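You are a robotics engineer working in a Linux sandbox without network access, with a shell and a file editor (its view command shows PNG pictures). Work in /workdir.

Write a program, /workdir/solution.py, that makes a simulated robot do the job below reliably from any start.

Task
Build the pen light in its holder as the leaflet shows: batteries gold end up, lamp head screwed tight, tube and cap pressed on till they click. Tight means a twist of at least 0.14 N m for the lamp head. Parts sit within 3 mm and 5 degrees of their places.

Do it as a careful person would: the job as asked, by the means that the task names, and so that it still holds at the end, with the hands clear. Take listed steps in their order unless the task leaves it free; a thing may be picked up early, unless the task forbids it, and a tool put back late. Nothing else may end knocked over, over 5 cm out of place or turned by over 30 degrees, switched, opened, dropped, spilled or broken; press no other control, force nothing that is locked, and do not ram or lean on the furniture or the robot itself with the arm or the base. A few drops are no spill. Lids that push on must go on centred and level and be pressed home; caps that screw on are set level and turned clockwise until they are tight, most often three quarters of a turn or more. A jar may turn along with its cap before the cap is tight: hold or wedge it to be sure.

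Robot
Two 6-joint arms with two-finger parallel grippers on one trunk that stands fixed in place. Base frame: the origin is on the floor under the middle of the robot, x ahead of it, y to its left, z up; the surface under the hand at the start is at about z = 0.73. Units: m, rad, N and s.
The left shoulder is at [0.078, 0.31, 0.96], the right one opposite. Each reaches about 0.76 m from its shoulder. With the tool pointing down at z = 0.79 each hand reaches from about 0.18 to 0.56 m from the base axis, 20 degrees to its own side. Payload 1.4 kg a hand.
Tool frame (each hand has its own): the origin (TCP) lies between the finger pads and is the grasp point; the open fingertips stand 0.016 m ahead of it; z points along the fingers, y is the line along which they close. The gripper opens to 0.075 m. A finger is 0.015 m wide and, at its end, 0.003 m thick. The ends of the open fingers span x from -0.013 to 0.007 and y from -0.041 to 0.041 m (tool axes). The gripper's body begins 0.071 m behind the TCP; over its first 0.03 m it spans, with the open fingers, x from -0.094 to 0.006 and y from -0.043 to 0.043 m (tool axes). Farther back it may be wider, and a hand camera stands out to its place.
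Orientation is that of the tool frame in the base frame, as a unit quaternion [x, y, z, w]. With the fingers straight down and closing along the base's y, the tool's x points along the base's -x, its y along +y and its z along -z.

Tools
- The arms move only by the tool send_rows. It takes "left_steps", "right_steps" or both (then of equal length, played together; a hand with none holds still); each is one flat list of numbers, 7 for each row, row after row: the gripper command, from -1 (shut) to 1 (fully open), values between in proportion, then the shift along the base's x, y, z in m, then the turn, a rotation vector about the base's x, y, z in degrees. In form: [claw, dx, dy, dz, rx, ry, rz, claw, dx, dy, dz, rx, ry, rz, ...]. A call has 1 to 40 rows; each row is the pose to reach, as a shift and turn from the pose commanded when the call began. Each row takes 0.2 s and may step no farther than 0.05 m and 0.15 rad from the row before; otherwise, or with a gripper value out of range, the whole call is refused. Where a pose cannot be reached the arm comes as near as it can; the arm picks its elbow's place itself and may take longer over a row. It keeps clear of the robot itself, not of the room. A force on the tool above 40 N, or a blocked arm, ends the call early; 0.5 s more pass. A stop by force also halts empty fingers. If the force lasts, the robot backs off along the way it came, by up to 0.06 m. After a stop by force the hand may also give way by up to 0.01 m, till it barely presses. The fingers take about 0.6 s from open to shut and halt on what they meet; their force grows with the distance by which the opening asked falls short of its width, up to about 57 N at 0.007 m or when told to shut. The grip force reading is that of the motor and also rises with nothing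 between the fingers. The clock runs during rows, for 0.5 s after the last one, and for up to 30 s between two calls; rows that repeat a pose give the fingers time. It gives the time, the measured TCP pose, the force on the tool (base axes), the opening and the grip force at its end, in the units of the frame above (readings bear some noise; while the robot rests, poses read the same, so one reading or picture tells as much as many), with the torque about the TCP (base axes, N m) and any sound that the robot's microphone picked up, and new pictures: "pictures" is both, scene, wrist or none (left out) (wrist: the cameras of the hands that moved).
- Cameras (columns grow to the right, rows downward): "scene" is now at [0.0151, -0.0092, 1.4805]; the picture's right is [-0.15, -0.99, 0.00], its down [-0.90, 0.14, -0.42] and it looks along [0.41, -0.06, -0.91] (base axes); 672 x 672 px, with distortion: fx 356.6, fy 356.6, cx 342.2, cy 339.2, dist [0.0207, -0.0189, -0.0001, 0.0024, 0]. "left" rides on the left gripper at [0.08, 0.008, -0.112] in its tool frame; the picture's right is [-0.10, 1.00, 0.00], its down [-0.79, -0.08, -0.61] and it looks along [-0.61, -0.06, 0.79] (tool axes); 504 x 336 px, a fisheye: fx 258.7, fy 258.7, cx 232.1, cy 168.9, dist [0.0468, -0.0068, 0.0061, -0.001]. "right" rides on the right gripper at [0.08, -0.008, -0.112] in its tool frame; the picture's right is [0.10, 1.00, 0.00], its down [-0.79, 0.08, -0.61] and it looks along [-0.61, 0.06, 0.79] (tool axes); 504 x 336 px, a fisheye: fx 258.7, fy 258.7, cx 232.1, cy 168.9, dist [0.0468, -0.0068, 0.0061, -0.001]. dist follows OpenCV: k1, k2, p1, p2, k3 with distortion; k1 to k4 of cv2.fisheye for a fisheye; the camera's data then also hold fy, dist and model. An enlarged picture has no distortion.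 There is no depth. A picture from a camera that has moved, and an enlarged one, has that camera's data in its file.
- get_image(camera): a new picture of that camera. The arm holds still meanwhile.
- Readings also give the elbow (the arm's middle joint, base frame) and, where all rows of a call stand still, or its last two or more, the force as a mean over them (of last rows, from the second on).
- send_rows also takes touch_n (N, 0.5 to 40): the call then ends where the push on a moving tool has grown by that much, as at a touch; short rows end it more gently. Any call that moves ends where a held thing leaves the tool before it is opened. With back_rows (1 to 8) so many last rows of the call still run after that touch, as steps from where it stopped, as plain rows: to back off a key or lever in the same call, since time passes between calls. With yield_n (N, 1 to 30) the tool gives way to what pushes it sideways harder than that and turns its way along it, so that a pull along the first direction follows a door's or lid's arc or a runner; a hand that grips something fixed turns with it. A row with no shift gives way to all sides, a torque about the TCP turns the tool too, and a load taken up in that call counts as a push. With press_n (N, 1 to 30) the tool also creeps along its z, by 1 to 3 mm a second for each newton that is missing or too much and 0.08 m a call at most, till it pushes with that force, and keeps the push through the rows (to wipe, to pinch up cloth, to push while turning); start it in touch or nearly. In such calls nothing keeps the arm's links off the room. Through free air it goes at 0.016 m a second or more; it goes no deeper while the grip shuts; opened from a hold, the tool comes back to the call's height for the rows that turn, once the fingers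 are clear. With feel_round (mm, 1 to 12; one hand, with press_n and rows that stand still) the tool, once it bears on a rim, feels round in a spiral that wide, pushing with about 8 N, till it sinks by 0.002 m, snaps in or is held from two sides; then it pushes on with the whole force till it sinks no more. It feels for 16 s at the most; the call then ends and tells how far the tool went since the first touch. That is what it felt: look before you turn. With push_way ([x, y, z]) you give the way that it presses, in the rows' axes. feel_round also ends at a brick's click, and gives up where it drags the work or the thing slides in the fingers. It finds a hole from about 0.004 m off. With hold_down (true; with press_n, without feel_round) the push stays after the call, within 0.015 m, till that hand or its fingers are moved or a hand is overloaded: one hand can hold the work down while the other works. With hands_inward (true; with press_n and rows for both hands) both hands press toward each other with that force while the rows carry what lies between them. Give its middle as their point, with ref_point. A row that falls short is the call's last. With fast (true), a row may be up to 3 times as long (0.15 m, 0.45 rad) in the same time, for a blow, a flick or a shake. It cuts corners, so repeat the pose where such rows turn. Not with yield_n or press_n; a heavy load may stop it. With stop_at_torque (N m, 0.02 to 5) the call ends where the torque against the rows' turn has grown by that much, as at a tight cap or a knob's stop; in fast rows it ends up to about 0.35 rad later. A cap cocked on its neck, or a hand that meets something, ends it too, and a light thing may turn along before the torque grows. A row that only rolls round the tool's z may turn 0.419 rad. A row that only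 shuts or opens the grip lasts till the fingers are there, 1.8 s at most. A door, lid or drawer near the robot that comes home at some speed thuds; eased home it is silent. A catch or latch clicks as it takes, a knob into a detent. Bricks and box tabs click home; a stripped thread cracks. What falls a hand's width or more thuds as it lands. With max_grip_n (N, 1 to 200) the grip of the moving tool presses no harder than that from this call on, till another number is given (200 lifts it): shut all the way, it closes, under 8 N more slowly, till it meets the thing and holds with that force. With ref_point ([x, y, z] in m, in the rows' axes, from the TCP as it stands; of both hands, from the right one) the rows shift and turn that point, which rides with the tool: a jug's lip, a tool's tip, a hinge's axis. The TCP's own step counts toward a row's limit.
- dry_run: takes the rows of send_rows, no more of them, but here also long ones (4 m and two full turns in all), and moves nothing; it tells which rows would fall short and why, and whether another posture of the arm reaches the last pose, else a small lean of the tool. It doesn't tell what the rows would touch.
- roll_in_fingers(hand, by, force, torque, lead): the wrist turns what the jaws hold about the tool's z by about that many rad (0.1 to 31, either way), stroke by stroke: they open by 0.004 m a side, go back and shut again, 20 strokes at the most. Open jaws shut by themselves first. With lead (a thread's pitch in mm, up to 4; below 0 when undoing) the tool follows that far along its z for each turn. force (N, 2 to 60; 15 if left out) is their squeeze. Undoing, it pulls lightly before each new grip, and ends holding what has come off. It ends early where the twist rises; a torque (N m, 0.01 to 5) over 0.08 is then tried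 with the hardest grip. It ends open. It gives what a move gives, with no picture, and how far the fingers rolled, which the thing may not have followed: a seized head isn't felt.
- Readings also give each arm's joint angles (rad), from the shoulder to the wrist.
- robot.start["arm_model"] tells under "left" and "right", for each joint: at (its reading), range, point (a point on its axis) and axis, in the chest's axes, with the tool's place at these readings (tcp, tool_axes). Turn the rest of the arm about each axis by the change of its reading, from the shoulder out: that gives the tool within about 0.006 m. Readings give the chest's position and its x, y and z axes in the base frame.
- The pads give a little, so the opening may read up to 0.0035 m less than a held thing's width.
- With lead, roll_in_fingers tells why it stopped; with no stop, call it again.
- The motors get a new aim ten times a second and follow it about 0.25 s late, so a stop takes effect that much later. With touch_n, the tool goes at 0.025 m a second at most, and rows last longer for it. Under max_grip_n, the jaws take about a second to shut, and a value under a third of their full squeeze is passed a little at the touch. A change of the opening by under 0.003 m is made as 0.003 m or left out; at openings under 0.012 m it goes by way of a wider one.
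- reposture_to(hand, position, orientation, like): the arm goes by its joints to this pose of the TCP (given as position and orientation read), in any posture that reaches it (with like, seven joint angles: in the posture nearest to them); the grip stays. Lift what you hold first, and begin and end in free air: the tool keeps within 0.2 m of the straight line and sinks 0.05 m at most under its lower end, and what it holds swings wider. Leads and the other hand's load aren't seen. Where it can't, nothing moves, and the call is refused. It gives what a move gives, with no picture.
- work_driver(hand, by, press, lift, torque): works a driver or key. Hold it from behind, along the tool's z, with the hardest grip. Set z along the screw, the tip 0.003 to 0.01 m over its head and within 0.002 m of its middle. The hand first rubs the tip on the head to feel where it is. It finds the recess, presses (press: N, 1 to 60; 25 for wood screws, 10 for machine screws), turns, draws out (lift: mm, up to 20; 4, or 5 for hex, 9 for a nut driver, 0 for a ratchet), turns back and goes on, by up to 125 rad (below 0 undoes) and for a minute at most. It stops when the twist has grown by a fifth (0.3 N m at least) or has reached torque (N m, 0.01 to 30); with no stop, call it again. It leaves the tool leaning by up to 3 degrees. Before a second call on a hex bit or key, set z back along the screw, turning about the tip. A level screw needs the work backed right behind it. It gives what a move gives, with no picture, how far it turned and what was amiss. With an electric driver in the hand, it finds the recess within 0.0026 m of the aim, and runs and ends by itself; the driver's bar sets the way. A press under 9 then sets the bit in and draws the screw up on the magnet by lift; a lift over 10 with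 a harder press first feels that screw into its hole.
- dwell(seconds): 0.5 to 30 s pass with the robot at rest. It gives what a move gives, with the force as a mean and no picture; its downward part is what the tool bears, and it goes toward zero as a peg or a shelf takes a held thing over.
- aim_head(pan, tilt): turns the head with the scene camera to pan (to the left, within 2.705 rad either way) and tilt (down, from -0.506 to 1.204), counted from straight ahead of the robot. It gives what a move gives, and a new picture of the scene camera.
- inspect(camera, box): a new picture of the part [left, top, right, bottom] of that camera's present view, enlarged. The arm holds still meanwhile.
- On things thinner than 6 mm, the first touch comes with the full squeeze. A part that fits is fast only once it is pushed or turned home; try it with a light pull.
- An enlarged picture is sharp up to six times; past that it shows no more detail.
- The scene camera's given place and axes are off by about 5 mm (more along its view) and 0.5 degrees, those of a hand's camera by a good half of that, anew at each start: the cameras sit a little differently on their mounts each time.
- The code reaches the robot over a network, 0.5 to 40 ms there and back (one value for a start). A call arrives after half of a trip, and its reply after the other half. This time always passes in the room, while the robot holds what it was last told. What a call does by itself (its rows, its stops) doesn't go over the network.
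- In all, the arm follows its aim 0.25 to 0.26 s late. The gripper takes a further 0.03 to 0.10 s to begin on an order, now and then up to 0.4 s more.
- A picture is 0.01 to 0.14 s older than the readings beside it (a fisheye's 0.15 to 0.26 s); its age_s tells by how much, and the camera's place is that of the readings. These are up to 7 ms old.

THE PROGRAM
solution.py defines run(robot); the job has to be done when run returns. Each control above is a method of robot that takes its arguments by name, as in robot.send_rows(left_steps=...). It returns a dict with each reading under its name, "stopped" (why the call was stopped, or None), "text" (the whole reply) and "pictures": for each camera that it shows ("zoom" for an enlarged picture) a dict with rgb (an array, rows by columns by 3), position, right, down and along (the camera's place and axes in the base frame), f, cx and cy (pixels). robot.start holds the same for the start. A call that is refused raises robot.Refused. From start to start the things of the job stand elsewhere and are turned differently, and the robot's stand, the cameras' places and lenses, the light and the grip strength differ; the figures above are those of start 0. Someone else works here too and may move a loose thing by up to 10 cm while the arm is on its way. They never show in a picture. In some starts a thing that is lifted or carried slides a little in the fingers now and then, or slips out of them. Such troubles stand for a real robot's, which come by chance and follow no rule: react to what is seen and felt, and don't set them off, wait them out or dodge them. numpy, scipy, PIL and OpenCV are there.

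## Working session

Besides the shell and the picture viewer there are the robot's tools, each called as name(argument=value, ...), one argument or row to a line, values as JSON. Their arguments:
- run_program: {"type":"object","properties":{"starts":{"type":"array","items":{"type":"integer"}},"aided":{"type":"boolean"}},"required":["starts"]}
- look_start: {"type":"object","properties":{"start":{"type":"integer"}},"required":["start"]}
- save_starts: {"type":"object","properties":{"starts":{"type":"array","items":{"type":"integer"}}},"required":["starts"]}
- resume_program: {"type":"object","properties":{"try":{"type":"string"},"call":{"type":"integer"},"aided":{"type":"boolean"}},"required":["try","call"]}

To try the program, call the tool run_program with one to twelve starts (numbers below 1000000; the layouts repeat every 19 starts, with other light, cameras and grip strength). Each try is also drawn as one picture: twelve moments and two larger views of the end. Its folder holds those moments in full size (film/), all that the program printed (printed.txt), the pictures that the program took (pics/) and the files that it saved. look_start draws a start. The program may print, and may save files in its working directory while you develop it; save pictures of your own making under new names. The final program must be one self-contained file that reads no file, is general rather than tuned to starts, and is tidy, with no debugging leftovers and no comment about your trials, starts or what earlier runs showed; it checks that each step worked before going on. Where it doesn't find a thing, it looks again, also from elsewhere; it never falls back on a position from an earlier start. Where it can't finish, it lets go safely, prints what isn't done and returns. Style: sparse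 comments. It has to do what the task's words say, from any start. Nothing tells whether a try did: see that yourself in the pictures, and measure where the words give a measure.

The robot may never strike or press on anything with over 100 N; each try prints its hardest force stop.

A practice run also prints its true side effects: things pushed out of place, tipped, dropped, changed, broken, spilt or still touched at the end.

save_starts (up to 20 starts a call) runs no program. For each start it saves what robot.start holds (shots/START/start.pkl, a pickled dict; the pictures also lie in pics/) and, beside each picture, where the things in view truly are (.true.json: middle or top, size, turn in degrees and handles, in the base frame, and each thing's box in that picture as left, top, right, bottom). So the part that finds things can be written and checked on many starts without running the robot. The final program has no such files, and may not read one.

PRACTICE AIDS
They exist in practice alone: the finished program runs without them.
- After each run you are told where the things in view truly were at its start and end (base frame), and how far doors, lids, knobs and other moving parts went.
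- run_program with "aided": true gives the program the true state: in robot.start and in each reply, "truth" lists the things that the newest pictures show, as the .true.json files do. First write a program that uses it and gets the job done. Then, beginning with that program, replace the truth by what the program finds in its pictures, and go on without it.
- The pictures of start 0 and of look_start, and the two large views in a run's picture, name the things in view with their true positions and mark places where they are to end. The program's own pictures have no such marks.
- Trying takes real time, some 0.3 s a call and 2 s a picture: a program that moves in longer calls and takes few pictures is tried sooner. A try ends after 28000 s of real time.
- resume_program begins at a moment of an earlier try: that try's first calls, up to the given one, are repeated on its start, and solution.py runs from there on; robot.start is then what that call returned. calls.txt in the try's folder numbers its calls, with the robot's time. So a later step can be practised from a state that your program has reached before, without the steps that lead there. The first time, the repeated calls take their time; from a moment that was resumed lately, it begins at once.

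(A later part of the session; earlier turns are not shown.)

```bash
cd /workdir && wc -l src/*.py dev/*.py && cat src/a_kin.py src/b_shape.py src/c_parts.py
```

```text
   115 src/a_kin.py
   138 src/b_shape.py
    76 src/c_parts.py
   253 src/d_vision.py
   184 src/e_arm.py
   194 src/f_scene.py
   117 src/g_plan.py
   228 src/h_job.py
    17 dev/an1.py
    17 dev/an10.py
    14 dev/an11.py
    13 dev/an12.py
    13 dev/an3.py
    20 dev/an5.py
    27 dev/an6.py
     6 dev/an7.py
    14 dev/an8.py
    18 dev/an9.py
     8 dev/build.py
    34 dev/bundle.py
    28 dev/dims.py
     6 dev/dims2.py
     6 dev/ed.py
    38 dev/exp1.py
    24 dev/exp2.py
    23 dev/exp3.py
    40 dev/exp4.py
    23 dev/exp5.py
    47 dev/exp6.py
    18 dev/exp7.py
    26 dev/exp8.py
    44 dev/exphead.py
    61 dev/fing.py
    60 dev/hooks.py
    29 dev/kin.py
    23 dev/kin0.py
    27 dev/mock.py
    20 dev/mont.py
    28 dev/off.py
    43 dev/old_parts.py
   110 dev/old_shape.py
   198 dev/old_vision.py
    29 dev/plan_test.py
    29 dev/replay.py
    25 dev/st.py
    22 dev/vis.py
  2533 total
import cv2
import numpy as np
from scipy import ndimage
from scipy.spatial import ConvexHull
from scipy.spatial.transform import Rotation

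UP = np.array([0.0, 0.0, 1.0])
TABLE = 0.73
SIDES = ("left", "right")


# ---------------------------------------------------------------- geometry

def unit(v):
    return v / np.maximum(np.linalg.norm(v, axis=-1, keepdims=True), 1e-12)


def norm(v):
    return np.linalg.norm(v, axis=-1)


def exp_rot(v):
    return cv2.Rodrigues(np.asarray(v, float))[0]


def log_rot(R):
    return Rotation.from_matrix(R).as_rotvec()


def pose(p=(0, 0, 0), R=None):
    T = np.eye(4)
    T[:3, 3] = p
    if R is not None:
        T[:3, :3] = R
    return T


def inv(T):
    return pose(-T[:3, :3].T @ T[:3, 3], T[:3, :3].T)


def apply(T, points):
    return np.asarray(points, float) @ T[:3, :3].T + T[:3, 3]


def moved(T, step):
    """T shifted by step[:3] and turned about its own origin by step[3:], in outer axes."""
    turn = exp_rot(step[3:]) if len(step) == 6 else np.eye(3)
    return pose(T[:3, 3] + step[:3], turn @ T[:3, :3])


def gap(T, goal):
    return np.r_[goal[:3, 3] - T[:3, 3], log_rot(goal[:3, :3] @ T[:3, :3].T)]


def tool_axes(heading, tilt):
    """Jaws level, fingers leaning from straight down by tilt toward heading (degrees)."""
    angles = np.stack(np.broadcast_arrays(heading, 180.0 - np.asarray(tilt)), -1)
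    return Rotation.from_euler("ZY", angles, degrees=True).as_matrix()


# ---------------------------------------------------------------- arm model

SHOULDER = {"left": np.array([0.06, 0.3, 0.96]), "right": np.array([0.06, -0.3, 0.96])}
UPPER_ARM, FOREARM, BEND = 0.264, np.hypot(0.245, 0.06), np.arctan2(0.06, 0.245)
WRIST_TO_TCP = np.array([0.044, 0.0, 0.1663])
Q_LOW = np.array([-2.5, -1.536, BEND, -1.536, -1.536, -2.059])
Q_HIGH = np.array([2.5, 2.059, 3.054, 1.536, 1.536, 2.059])


def joints_for(side, T):
    """Joint angles for one or many tool poses; nan where out of reach."""
    x, z = T[..., :3, 0], T[..., :3, 2]
    wrist = T[..., :3, 3] - T[..., :3, :3] @ WRIST_TO_TCP - SHOULDER[side]
    out = unit(wrist * [1, 1, 0])
    pitch = np.arctan2((z * out).sum(-1), z[..., 2]) % (2 * np.pi)
    sin, cos = np.sin(pitch)[..., None], np.cos(pitch)[..., None]
    link, across = out * sin + UP * cos, out * cos - UP * sin
    reach = wrist - 0.074 * link - 0.02 * out
    c = ((reach ** 2).sum(-1) - UPPER_ARM ** 2 - FOREARM ** 2) / (2 * UPPER_ARM * FOREARM)
    elbow = np.arccos(np.where(np.abs(c) <= 1, c, np.nan))
    lift = np.arctan2((reach * out).sum(-1), reach[..., 2])
    lift = lift - np.arctan2(FOREARM * np.sin(elbow), UPPER_ARM + FOREARM * c)
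    swing = np.arcsin(np.clip((z * np.cross(UP, out)).sum(-1), -1, 1))
    roll = np.arctan2((x * np.cross(z, across)).sum(-1), (x * across).sum(-1))
    yaw = np.arctan2(out[..., 1], out[..., 0])
    return np.stack([yaw, lift, elbow + BEND, pitch - lift - elbow - BEND, swing, roll], -1)


def chain(side, q):
    """The tool pose, a point on each joint axis, and those axes."""
    out = np.array([np.cos(q[0]), np.sin(q[0]), 0.0])
    level = np.array([-out[1], out[0], 0.0])

    def lean(angle):
        return out * np.sin(angle) + UP * np.cos(angle)

    pitch = q[1] + q[2] + q[3]
    links = [SHOULDER[side], 0.02 * out, UPPER_ARM * lean(q[1]),
             FOREARM * lean(q[1] + q[2] - BEND), 0.074 * lean(pitch), np.zeros(3)]
    points = np.cumsum(links, 0)
    across = lean(pitch + np.pi / 2)
    z = lean(pitch) * np.cos(q[4]) + level * np.sin(q[4])
    x = across * np.cos(q[5]) + np.cross(z, across) * np.sin(q[5])
    R = np.stack([x, np.cross(z, x), z], 1)
    return pose(points[5] + R @ WRIST_TO_TCP, R), points, np.array([UP, level, level, level, -across, z])


def tool_pose(side, q):
    return chain(side, q)[0]


def jacobian(side, q):
    T, points, axes = chain(side, q)
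    return np.r_[np.cross(axes, T[:3, 3] - points).T, axes.T]


# ---------------------------------------------------------------- shapes

# How the colour changes on crossing an edge inward; ANY takes every change.
NONE, ANY, LIGHT, DARK, RED, GREEN, GOLD, GLASS = range(8)
CUES = np.array([[0, 0, 0], [0, 0, 0], [0.3, 0.4, 0.3], [-0.3, -0.4, -0.3], [1, -1.1, 0],
                 [-1, 1.05, 0], [0.7, 0, -1], [-0.9, 0, 1.3]], np.float32)


def ring(radius, z, half_side=0.0, count=48):
    angle = (np.arange(count) + 0.5) * 2 * np.pi / count
    way = np.c_[np.cos(angle), np.sin(angle)]
    return np.c_[way * radius + np.sign(way) * half_side, np.full(count, z)]


def rect(x0, x1, y0, y1, z):
    return np.array([[x1, y1, z], [x0, y1, z], [x0, y0, z], [x1, y0, z]], float)


class Shape:
    """Sampled edges and convex pieces of a rigid thing. Measures are given in mm."""

    def __init__(self, opaque=True):
        self.opaque = opaque
        self.edges = np.zeros((0, 7, 3))  # point, tangent, two normals, two inward ways, three cues
        self.pieces, self.tinted, self.hulls = [], [], []

    @property
    def corners(self):
        return np.concatenate(self.pieces)

    def solid(self, points, tinted=True):
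        """A convex piece; a tinted one has the colour by which the thing is found."""
        points = np.reshape(points, (-1, 3)) / 1000.0
        self.hulls.append(np.unique(ConvexHull(points).equations.round(6), axis=0))
        self.pieces.append(points)
        self.tinted.append(tinted)
        return self

    def loft(self, rings, cues, creases=None, spacing=0.002):
        """A skin over the rings: a silhouette cue for each band, and cues for rings seen face on."""
        rings = np.array(rings) / 1000.0
        after = np.roll(rings, -1, 1)
        middle = (rings[:-1] + rings[1:] + after[:-1] + after[1:]) / 4
        normal = unit(np.cross(after[1:] - rings[:-1], rings[1:] - after[:-1]))
        rows = [self.edges]

        def add(a, b, middles, normals, marks):
            tangent = unit(b - a)
            ways = [unit(np.cross(tangent, np.cross(m - a, tangent))) for m in middles]
            counts = np.maximum(np.round(norm(b - a) / spacing), 1).astype(int) * any(marks)
            share = np.concatenate([(np.arange(n) + 0.5) / max(n, 1) for n in counts])
            row = np.repeat(np.stack([a, tangent, *normals, *ways, a * 0 + marks], 1), counts, 0)
            row[:, 0] += share[:, None] * np.repeat(b - a, counts, 0)
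            rows.append(row)

        for k, cue in enumerate(cues):
            if rings[k + 1, 0, 2] != rings[k, 0, 2]:
                add(rings[k], rings[k + 1], (middle[k], np.roll(middle[k], 1, 0)),
                    (normal[k], np.roll(normal[k], 1, 0)), (cue, cue, NONE))
            if k:
                add(rings[k], after[k], middle[k - 1:k + 1], normal[k - 1:k + 1],
                    (cues[k - 1], cue, (creases or {}).get(k, NONE)))
        self.edges = np.concatenate(rows)
        return self

    def lathe(self, profile, cues, creases=None):
        return self.loft([ring(r, z) for r, z in profile], cues, creases)

    def drum(self, radius, low, high, tinted=True):
        return self.solid([ring(radius, low, count=24), ring(radius, high, count=24)], tinted)

    def box(self, x0, x1, y0, y1, low, high, cue):
        x, y = (x0 + x1) / 2, (y0 + y1) / 2
        walls = [rect(x0, x1, y0, y1, low), rect(x0, x1, y0, y1, high)]
        rings = [rect(x, x, y, y, low), *walls, rect(x, x, y, y, high)]
        return self.loft(rings, [cue] * 3, spacing=0.003).solid(walls)

    def outline(self, eye):
        """Points, tangents, inward ways and cues of the edges that face the eye."""
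        e = self.edges
        ray = eye - e[:, 0]
        one, two = (ray * e[:, 2]).sum(1) > 0, (ray * e[:, 3]).sum(1) > 0
        cue = np.select([one & two, one, two], [e[:, 6, 2], e[:, 6, 0], e[:, 6, 1]], NONE).astype(int)
        inward = np.where(one[:, None], e[:, 4], e[:, 5])
        inward = np.where((one & two)[:, None], inward, -unit(e[:, 2] + e[:, 3]))
        keep = cue != NONE
        return e[keep, 0], e[keep, 1], inward[keep], cue[keep]

    def hides(self, eye, points, margin):
        hidden = np.zeros(len(points), bool)
        for planes in self.hulls * self.opaque:
            start = planes[:, :3] @ eye + planes[:, 3] - margin
            slope = (points - eye) @ planes[:, :3].T + 1e-12
            at = -start / slope
            enter = np.where(slope < 0, at, 0).max(1, initial=0)
            hidden |= (enter > 0) & (enter < np.where(slope > 0, at, 1).min(1, initial=1))
        return hidden

    def distance(self, points):
        return np.min([(points @ planes[:, :3].T + planes[:, 3]).max(-1) for planes in self.hulls], 0)

    def cloud(self, spacing):
        """Points that fill the shape, among them its corners."""
        share = np.linspace(0, 0.5, 5)[:, None, None, None]
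        points = np.concatenate([(share * p + (1 - share) * p[:, None]).reshape(-1, 3) for p in self.pieces])
        spaced = np.unique(np.round(points / spacing), axis=0, return_index=True)[1]
        return np.unique(np.r_[self.corners, points[spaced]], axis=0)


class Body:
    """A shape, or a bare frame, posed in its parent or else in the base frame."""

    def __init__(self, shape, T, parent=None):
        self.shape, self.T, self.parent = shape, T, parent

    @property
    def world(self):
        return self.parent.world @ self.T if self.parent else self.T

    @property
    def middle(self):
        corners = self.shape.corners
        return apply(self.world, (corners.min(0) + corners.max(0)) / 2)

    @property
    def radius(self):
        return norm(np.ptp(self.shape.corners, axis=0)) / 2

    def nudge(self, step):
        self.T = moved(self.T, step)

    def lineage(self):
        return [self] + (self.parent.lineage() if self.parent else [])

    def attach(self, parent):
        self.T, self.parent = inv(parent.world) @ self.world if parent else self.world, parent


# ---------------------------------------------------------------- the things of the job

def grip_shape():
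    body = [ring(7.5, -55, 10.5, 24), ring(7.5, -13.5, 10.5, 24), ring(6, -12, 10.5, 24)]
    neck = [(15.55, -12), (15.55, -4), (15.3, -3), (15.3, 0), (13.5, 0), (0, 0)]
    return (Shape().loft(body + [ring(0, -12, 0, 24)], [ANY] * 3).solid(body, False)
            .lathe(neck, [ANY, NONE, ANY, ANY, NONE], {4: LIGHT}).drum(15.3, -14, 0, False))


def head_shape():
    profile = [(0, 0), (18.9, 0), (18.9, 2), (19.4, 2.5), (19.4, 20.8), (18.9, 21.3), (18.9, 23.3),
               (14.5, 23.3), (14.5, 30.3), (13, 31.8), (0, 31.8)]
    dome = [(0, 32), (5.7, 32.1), (5.2, 34), (3.5, 35.4), (0, 36)]
    return (Shape().lathe(profile, [DARK] * 7 + [ANY] * 3).lathe(dome, [LIGHT] * 4)
            .drum(18.9, 0, 23.3).drum(14.3, 21, 30.5).drum(5.5, 30, 35.5, False))


def tube_shape():
    profile = [(0, 0), (17, 0), (17, 3), (17, 109), (17, 112), (0, 112)]
    shape = Shape(opaque=False).lathe(profile, [ANY, ANY, GLASS, ANY, ANY], dict.fromkeys(range(1, 5), ANY))
    return shape.lathe([(14.9, 8), (14.9, 104)], [GLASS]).drum(17, 0, 112)


def finger_shape(sign):
    cuts = [(-88, 7, 2, 25, -57), (-51, 7, 1.5, 19, -40), (-37, 7.5, 1.2, 12.6, -25),
            (-18, 6.5, 0, 6.8, -2), (-10.8, 7.5, 0, 4.5, 6), (-3, 7.5, 0.1, 2.8, 16)]
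    rings = [(rect(*cut) * [1, sign, 1])[::sign] for cut in cuts]
    shape = Shape().loft(rings + [np.tile(rings[-1].mean(0), (4, 1))], [NONE] * 2 + [DARK] * 4, spacing=0.0015)
    for pair in zip(rings, rings[1:]):
        shape.solid(pair)
    return shape


def palm_shape():
    shape = Shape()
    for *sides, low, high in [(-90, 7, -50, 50, -85, -57), (-75, -13, -31, 31, -200, -85),
                              (72, 104, -22, 22, -138, -104), (-13, 72, -15, 15, -150, -128)]:
        shape.solid([rect(*sides, low), rect(*sides, high)])
    return shape


class Kind:
    """A round part. Its frame lies in the middle of its lower end, with z along its axis."""

    def __init__(self, name, colour, shape, squeeze, holds, two_ended=False):
        self.name, self.colour, self.shape, self.two_ended = name, colour, shape, two_ended
        self.radius, self.height = norm(shape.corners[:, :2]).max(), shape.corners[:, 2].max()
        self.squeeze = squeeze
        self.holds = holds  # height on the axis, the point of the pads that goes there, and a cost


PAD, PAD_END = np.array([0.001, 0, 0.008]), np.array([0.004, 0, 0.0125])
BATTERY = Kind("battery", "green", Shape().lathe(
    [(0, 0), (5.15, 0), (5.15, 31), (5.15, 43.6), (0, 43.6)], [GREEN, GREEN, GOLD, GOLD], {2: GREEN}
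).drum(5.15, 0, 31).drum(5.15, 29, 43.6, False), 25, [(0.037, PAD, 0), (0.038, PAD_END, 1)])
HEAD = Kind("lamp head", "dark", head_shape(), 25, [(0.015, PAD, 0), (0.02, PAD_END, 2), (0.0295, PAD_END, 4)])
TUBE = Kind("clear tube", "glass", tube_shape(), 25, [(0.05, PAD, 0), (0.075, PAD, 0.5), (0.095, PAD, 0.7)], True)
LINER = Kind("pink liner", "pink", Shape().lathe(
    [(0, 0), (14.1, 0), (14.1, 100), (12.8, 100), (0, 100)], [RED] * 3 + [NONE], {3: LIGHT}
).drum(14.1, 0, 100), 10, [(0.09, PAD, 0)], True)
CAP = Kind("end cap", "pink", Shape().lathe(
    [(0, 0), (17.4, 0), (19.8, 0), (19.8, 16.1), (17, 19), (0, 19)], [NONE] + [RED] * 4, {1: ANY}
).drum(19.8, 0, 16.1).drum(17, 0, 19), 20, [(0.013, PAD, 0), (0.012, PAD_END, 2)])

HOLDER = Shape().box(-30, 30, -30, 30, 0, 36, DARK).box(-11.7, 11.7, -52, 52, 0, 4, DARK)
BLOCK = Shape().box(-65, 65, -22, 22, 0, 18, ANY)
NECK = pose([0, 0, 0.091])  # the top of the grip, in its holder
SLOTS = [pose([x, 0, 0.005]) for x in (-0.04, 0, 0.04)]


class Part(Body):
    def __init__(self, kind, T, parent=None):
        super().__init__(kind.shape, T, parent)
        self.kind = kind
```

```bash
cd /workdir && cat src/d_vision.py
```

```text
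# ---------------------------------------------------------------- fitting shapes to pictures

def spread(shift_mm, turn_deg):
    """The covariance of a pose from its standard deviations."""
    return np.diag(np.r_[np.ones(3) * shift_mm / 1000, np.radians(np.ones(3) * turn_deg)] ** 2 + 1e-12)


class View:
    """An enlarged, undistorted picture and the camera frame that it was taken from."""

    def __init__(self, picture, camera, gain):
        self.camera, self.f = camera, picture["f"]
        self.centre = np.array([picture["cx"], picture["cy"]])
        self.rgb = cv2.GaussianBlur((picture["rgb"] * gain).astype(np.float32), (0, 0), 0.9)
        self.size = len(self.rgb)
        self.responses = {}
        self.slopes = None

    def project(self, points):
        local = apply(inv(self.camera.world), points)
        return self.centre + self.f * local[..., :2] / np.maximum(local[..., 2:], 1e-3)

    def on_level(self, pixels, z):
        T = self.camera.world
        flat = (np.asarray(pixels, float) - self.centre) / self.f
        ray = flat @ T[:3, :2].T + T[:3, 2]
        return T[:3, 3] + ray * (z - T[2, 3]) / ray[..., 2:]

    def draw(self, bodies):
        """Marks 1 where the bodies should show their tint, and 2 on the rest of them."""
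        pieces = [(apply(body.world, piece), tinted) for body in bodies
                  for piece, tinted in zip(body.shape.pieces, body.shape.tinted)]
        marks, eye = np.zeros((self.size, self.size), np.uint8), self.camera.world[:3, 3]
        for points, tinted in sorted(pieces, key=lambda piece: -norm(piece[0].mean(0) - eye)):
            pixels = np.round(16 * np.clip(self.project(points), -1e3, 2e3)).astype(np.int32)
            cv2.fillConvexPoly(marks, cv2.convexHull(pixels), 1 if tinted else 2, shift=4)
        return marks

    def sample(self, image, pixels):
        return cv2.remap(image, pixels.astype(np.float32), None, cv2.INTER_LINEAR,
                         borderMode=cv2.BORDER_REPLICATE)

    def response(self, cue, sector):
        """At half size: how well each place shows an edge with this cue and inward direction."""
        if self.slopes is None:
            small = self.rgb[::2, ::2]
            level = cv2.blur(small.mean(2), (7, 7))[..., None] + 30
            self.slopes = [cv2.Sobel(small, -1, 1 - i, i) / 8 / level for i in (0, 1)]
        if (cue, sector) not in self.responses:
            cos, sin = float(np.cos(sector * np.pi / 12)), float(np.sin(sector * np.pi / 12))
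            gx, gy = self.slopes
            across, along = gx * cos + gy * sin, gy * cos - gx * sin
            if cue == ANY:
                strength = 0.6 * (norm(across) - 1.5 * norm(along))
            else:
                strength = across @ CUES[cue] - 1.5 * np.abs(along @ CUES[cue])
            strength = np.maximum(strength - 0.005, 0)
            strength = cv2.dilate(strength / (strength + 0.02), np.ones((2, 2)))
            self.responses[cue, sector] = cv2.blur(strength, (2, 2), anchor=(0, 0))
        return self.responses[cue, sector]


class Outline:
    """The edges of a body that one view should show."""

    def __init__(self, view, body, others, border=3):
        self.view, self.body = view, body
        eye, T = view.camera.world[:3, 3], body.world
        local, tangent, inward, cue = body.shape.outline(apply(inv(T), eye))
        points = apply(T, local)
        pixels = view.project(points)
        keep = ((pixels > border) & (pixels < view.size - 1 - border)).all(1)
        keep &= ~body.shape.hides(apply(inv(T), eye), local, -0.0005)
        self.facing = keep.sum()
        for other in others:
            if other is not body and keep.any():
                back = inv(other.world)
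                keep[keep] = ~other.shape.hides(apply(back, eye), apply(back, points[keep]), 0.0008)
        self.local, self.pixels, self.cue = local[keep], pixels[keep], cue[keep]
        ahead, inside = (view.project(apply(T, self.local + 1e-4 * way[keep])) - self.pixels
                         for way in (tangent, inward))
        self.normal = unit(ahead)[:, ::-1] * [1, -1]
        self.normal *= np.sign((self.normal * inside).sum(1))[:, None]

    def __len__(self):
        return len(self.cue)

    def offsets(self, reach):
        """For each point, how many pixels inward its edge is seen, and how clearly (0 to 1)."""
        steps = np.arange(-int(2 * reach) - 3, int(2 * reach) + 4)
        line = self.pixels[:, None] + steps[:, None] * self.normal[:, None]
        beside = (self.normal[:, ::-1] * [1.5, -1.5])[:, None]
        colour = sum(self.view.sample(self.view.rgb, line + k * beside) for k in (-1, 0, 1)) / 3
        slope = (colour[:, 2:] - colour[:, :-2]) / 2 / (colour.mean((1, 2), keepdims=True) + 30)
        edge = np.where((self.cue == ANY)[:, None], 0.6 * norm(slope), (slope * CUES[self.cue][:, None]).sum(2))
        before, here, after = edge[:, :-2], edge[:, 1:-1], edge[:, 2:]
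        place = steps[2:-2] + 0.5 * (after - before) / np.maximum(2 * here - before - after, 1e-6)
        clear = np.maximum(here - 0.006, 0) * ((here > before) & (here >= after))
        clear = clear / (clear + 0.015)
        best = np.arange(len(self)), (clear * np.exp(-0.5 * (place / reach) ** 2)).argmax(1)
        return np.clip(place[best], -50, 50), clear[best]

    def support(self, within=1.5):
        """The share of the outline that the picture confirms."""
        if len(self) < 8:
            return 0.0
        offset, clear = self.offsets(within)
        return float(((np.abs(offset) < within) & (clear > 0.15)).mean())

    def rows(self, directions, free):
        """How each point moves along its direction in the picture as the free bodies move."""
        camera = self.view.camera
        points = apply(self.body.world, self.local)
        local = apply(inv(camera.world), points)
        pull = np.c_[directions, -(directions * local[:, :2]).sum(1) / local[:, 2]] * self.view.f / local[:, 2:]
        pull = pull @ camera.world[:3, :3].T
        blocks = []
        for body in free:
            sign = (body in self.body.lineage()) - (body in camera.lineage())
            axes = body.parent.world[:3, :3] if body.parent else np.eye(3)
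            blocks += [sign * pull @ axes, sign * np.cross(points - body.world[:3, 3], pull) @ axes]
        return np.hstack(blocks)

    def flow(self, free):
        return np.stack([self.rows(np.tile(axis, (len(self), 1)), free) for axis in np.eye(2)], 1)


class Fit:
    """Moves the free bodies, within their covariances, till outlines lie on the edges in the views."""

    def __init__(self, free, covariance, occluders):
        self.free, self.occluders = free, occluders
        self.start = [body.T for body in free]
        self.prior = self.information = np.linalg.inv(covariance)
        self.pins = []

    def away(self):
        return np.concatenate([gap(T, body.T) for T, body in zip(self.start, self.free)])

    def undo(self):
        for T, body in zip(self.start, self.free):
            body.T = T

    def step(self, rows, errors, weights):
        rows, errors, weights = np.concatenate(rows), np.concatenate(errors), np.concatenate(weights)
        self.information = self.prior + rows.T @ (rows * weights[:, None])
        self.shift(np.linalg.solve(self.information, rows.T @ (weights * errors) - self.prior @ self.away()))

    def shift(self, change):
        for body, part in zip(self.free, change.reshape(-1, 6)):
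            body.nudge(part)

    def search(self, view, bodies):
        """Tries the warps and shifts of the outlines that the uncertainty allows, and pins them at the best."""
        lines = [line for line in (Outline(view, body, self.occluders) for body in bodies) if len(line)]
        if sum(map(len, lines)) < 12:
            return
        pixels, normal, cue = (np.concatenate([getattr(line, key) for line in lines])
                               for key in ("pixels", "normal", "cue"))
        flow = np.concatenate([line.flow(self.free) for line in lines])
        flow = flow @ np.linalg.cholesky(np.linalg.inv(self.information))
        drift = flow.mean(0)
        _, sizes, modes = np.linalg.svd(np.einsum("na,nak->nk", normal, flow - drift), full_matrices=False)
        sizes, modes = sizes[:4] / np.sqrt(len(cue)) + 1e-9, modes[:4]
        for pitch in 2.5 * 1.2 ** np.arange(20):
            ticks = [np.arange(-int(2.8 * size / pitch), int(2.8 * size / pitch) + 1) * pitch / size for size in sizes]
            if np.prod([len(t) for t in ticks]) < 700:
                break
        grid = np.stack(np.meshgrid(*ticks), -1).reshape(-1, len(ticks))
        used = modes[[len(t) > 1 for t in ticks]]
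        scatter = drift @ drift.T - drift @ used.T @ used @ drift.T + 9 * np.eye(2)
        half = np.minimum(1.8 * np.sqrt(np.diag(scatter)), 110).astype(int)
        shifts = 2.0 * np.stack(np.meshgrid(*(np.arange(-h, h + 1) for h in half)), -1)
        unlikely = 0.004 * ((shifts @ np.linalg.inv(scatter)) * shifts).sum(-1)
        pick = np.linspace(0, len(cue) - 1, min(len(cue), 150)).astype(int)
        sectors = np.round(np.arctan2(normal[pick, 1], normal[pick, 0]) * 12 / np.pi).astype(int) % 24
        maps = [view.response(c, s) for c, s in zip(cue[pick], sectors)]
        (high, wide), size, best = unlikely.shape, len(maps[0]), (-np.inf,)
        for amounts in grid[norm(grid) < 3.3]:
            warp = flow @ (amounts @ modes)
            corners = np.round((pixels + warp)[pick] / 2).astype(int) - half
            total = np.zeros(unlikely.shape, np.float32)
            for (x, y), response in zip(corners.tolist(), maps):
                x0, y0, x1, y1 = max(x, 0), max(y, 0), min(x + wide, size), min(y + high, size)
                if x1 > x0 and y1 > y0:
                    total[y0 - y:y1 - y, x0 - x:x1 - x] += response[y0:y1, x0:x1]
            total = total / len(pick) - unlikely - 0.004 * amounts @ amounts
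            if total.max() > best[0]:
                best = total.max(), pixels + warp + shifts.reshape(-1, 2)[total.argmax()]
        self.pins += zip(lines, np.split(best[1], np.cumsum([len(line) for line in lines])))
        for _ in range(3):
            rows = [line.flow(self.free).reshape(2 * len(line), -1) for line, _ in self.pins]
            errors = [(goal - line.view.project(apply(line.body.world, line.local))).ravel()
                      for line, goal in self.pins]
            self.step(rows, errors, [np.full(len(e), 0.003) for e in errors])

    def refine(self, view, bodies):
        for reach in (6, 5, 4, 3, 2.5, 2, 1.5, 1.5):
            rows, errors, weights = [], [], []
            for line in (Outline(view, body, self.occluders) for body in bodies):
                if len(line):
                    offset, clear = line.offsets(reach)
                    rows.append(line.rows(line.normal, self.free))
                    errors.append(offset)
                    weights.append(0.5 * clear / (1 + (offset / reach) ** 2) ** 2 / reach)
            if rows:
                self.step(rows, errors, weights)


class Belief:
    """The joint covariance of all that is estimated, six numbers for each member."""

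    def __init__(self):
        self.members, self.cov = [], np.zeros((0, 0))

    def index(self, *members):
        return np.concatenate([6 * self.members.index(member) + np.arange(6) for member in members])

    def block(self, *members):
        at = self.index(*members)
        return self.cov[np.ix_(at, at)]

    def loosen(self, member, cov):
        at = self.index(member)
        self.cov[np.ix_(at, at)] += cov

    def reset(self, member, cov):
        if member not in self.members:
            self.members.append(member)
            self.cov = np.pad(self.cov, (0, 6))
        self.carry(member, [member], np.zeros((6, 6)), cov)

    def carry(self, member, sources, weights, noise):
        """The member's error becomes a weighted sum of the sources' errors, plus noise."""
        to, of = self.index(member), self.index(*sources)
        self.cov[to] = weights @ self.cov[of]
        self.cov[:, to] = self.cov[:, of] @ weights.T
        self.loosen(member, noise)

    def fit(self, view, bodies, occluders):
        involved = [link for body in [view.camera] + bodies for link in body.lineage()]
        free = [member for member in self.members if member in involved]
        return Fit(free, self.block(*free), occluders)

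    def absorb(self, fit):
        gain = self.cov[:, self.index(*fit.free)] @ fit.prior
        for member, step in zip(self.members, (gain @ fit.away()).reshape(-1, 6)):
            if member not in fit.free:
                member.nudge(step)
        self.cov = self.cov - gain @ (self.block(*fit.free) - np.linalg.inv(fit.information)) @ gain.T
        self.cov = (self.cov + self.cov.T) / 2
```

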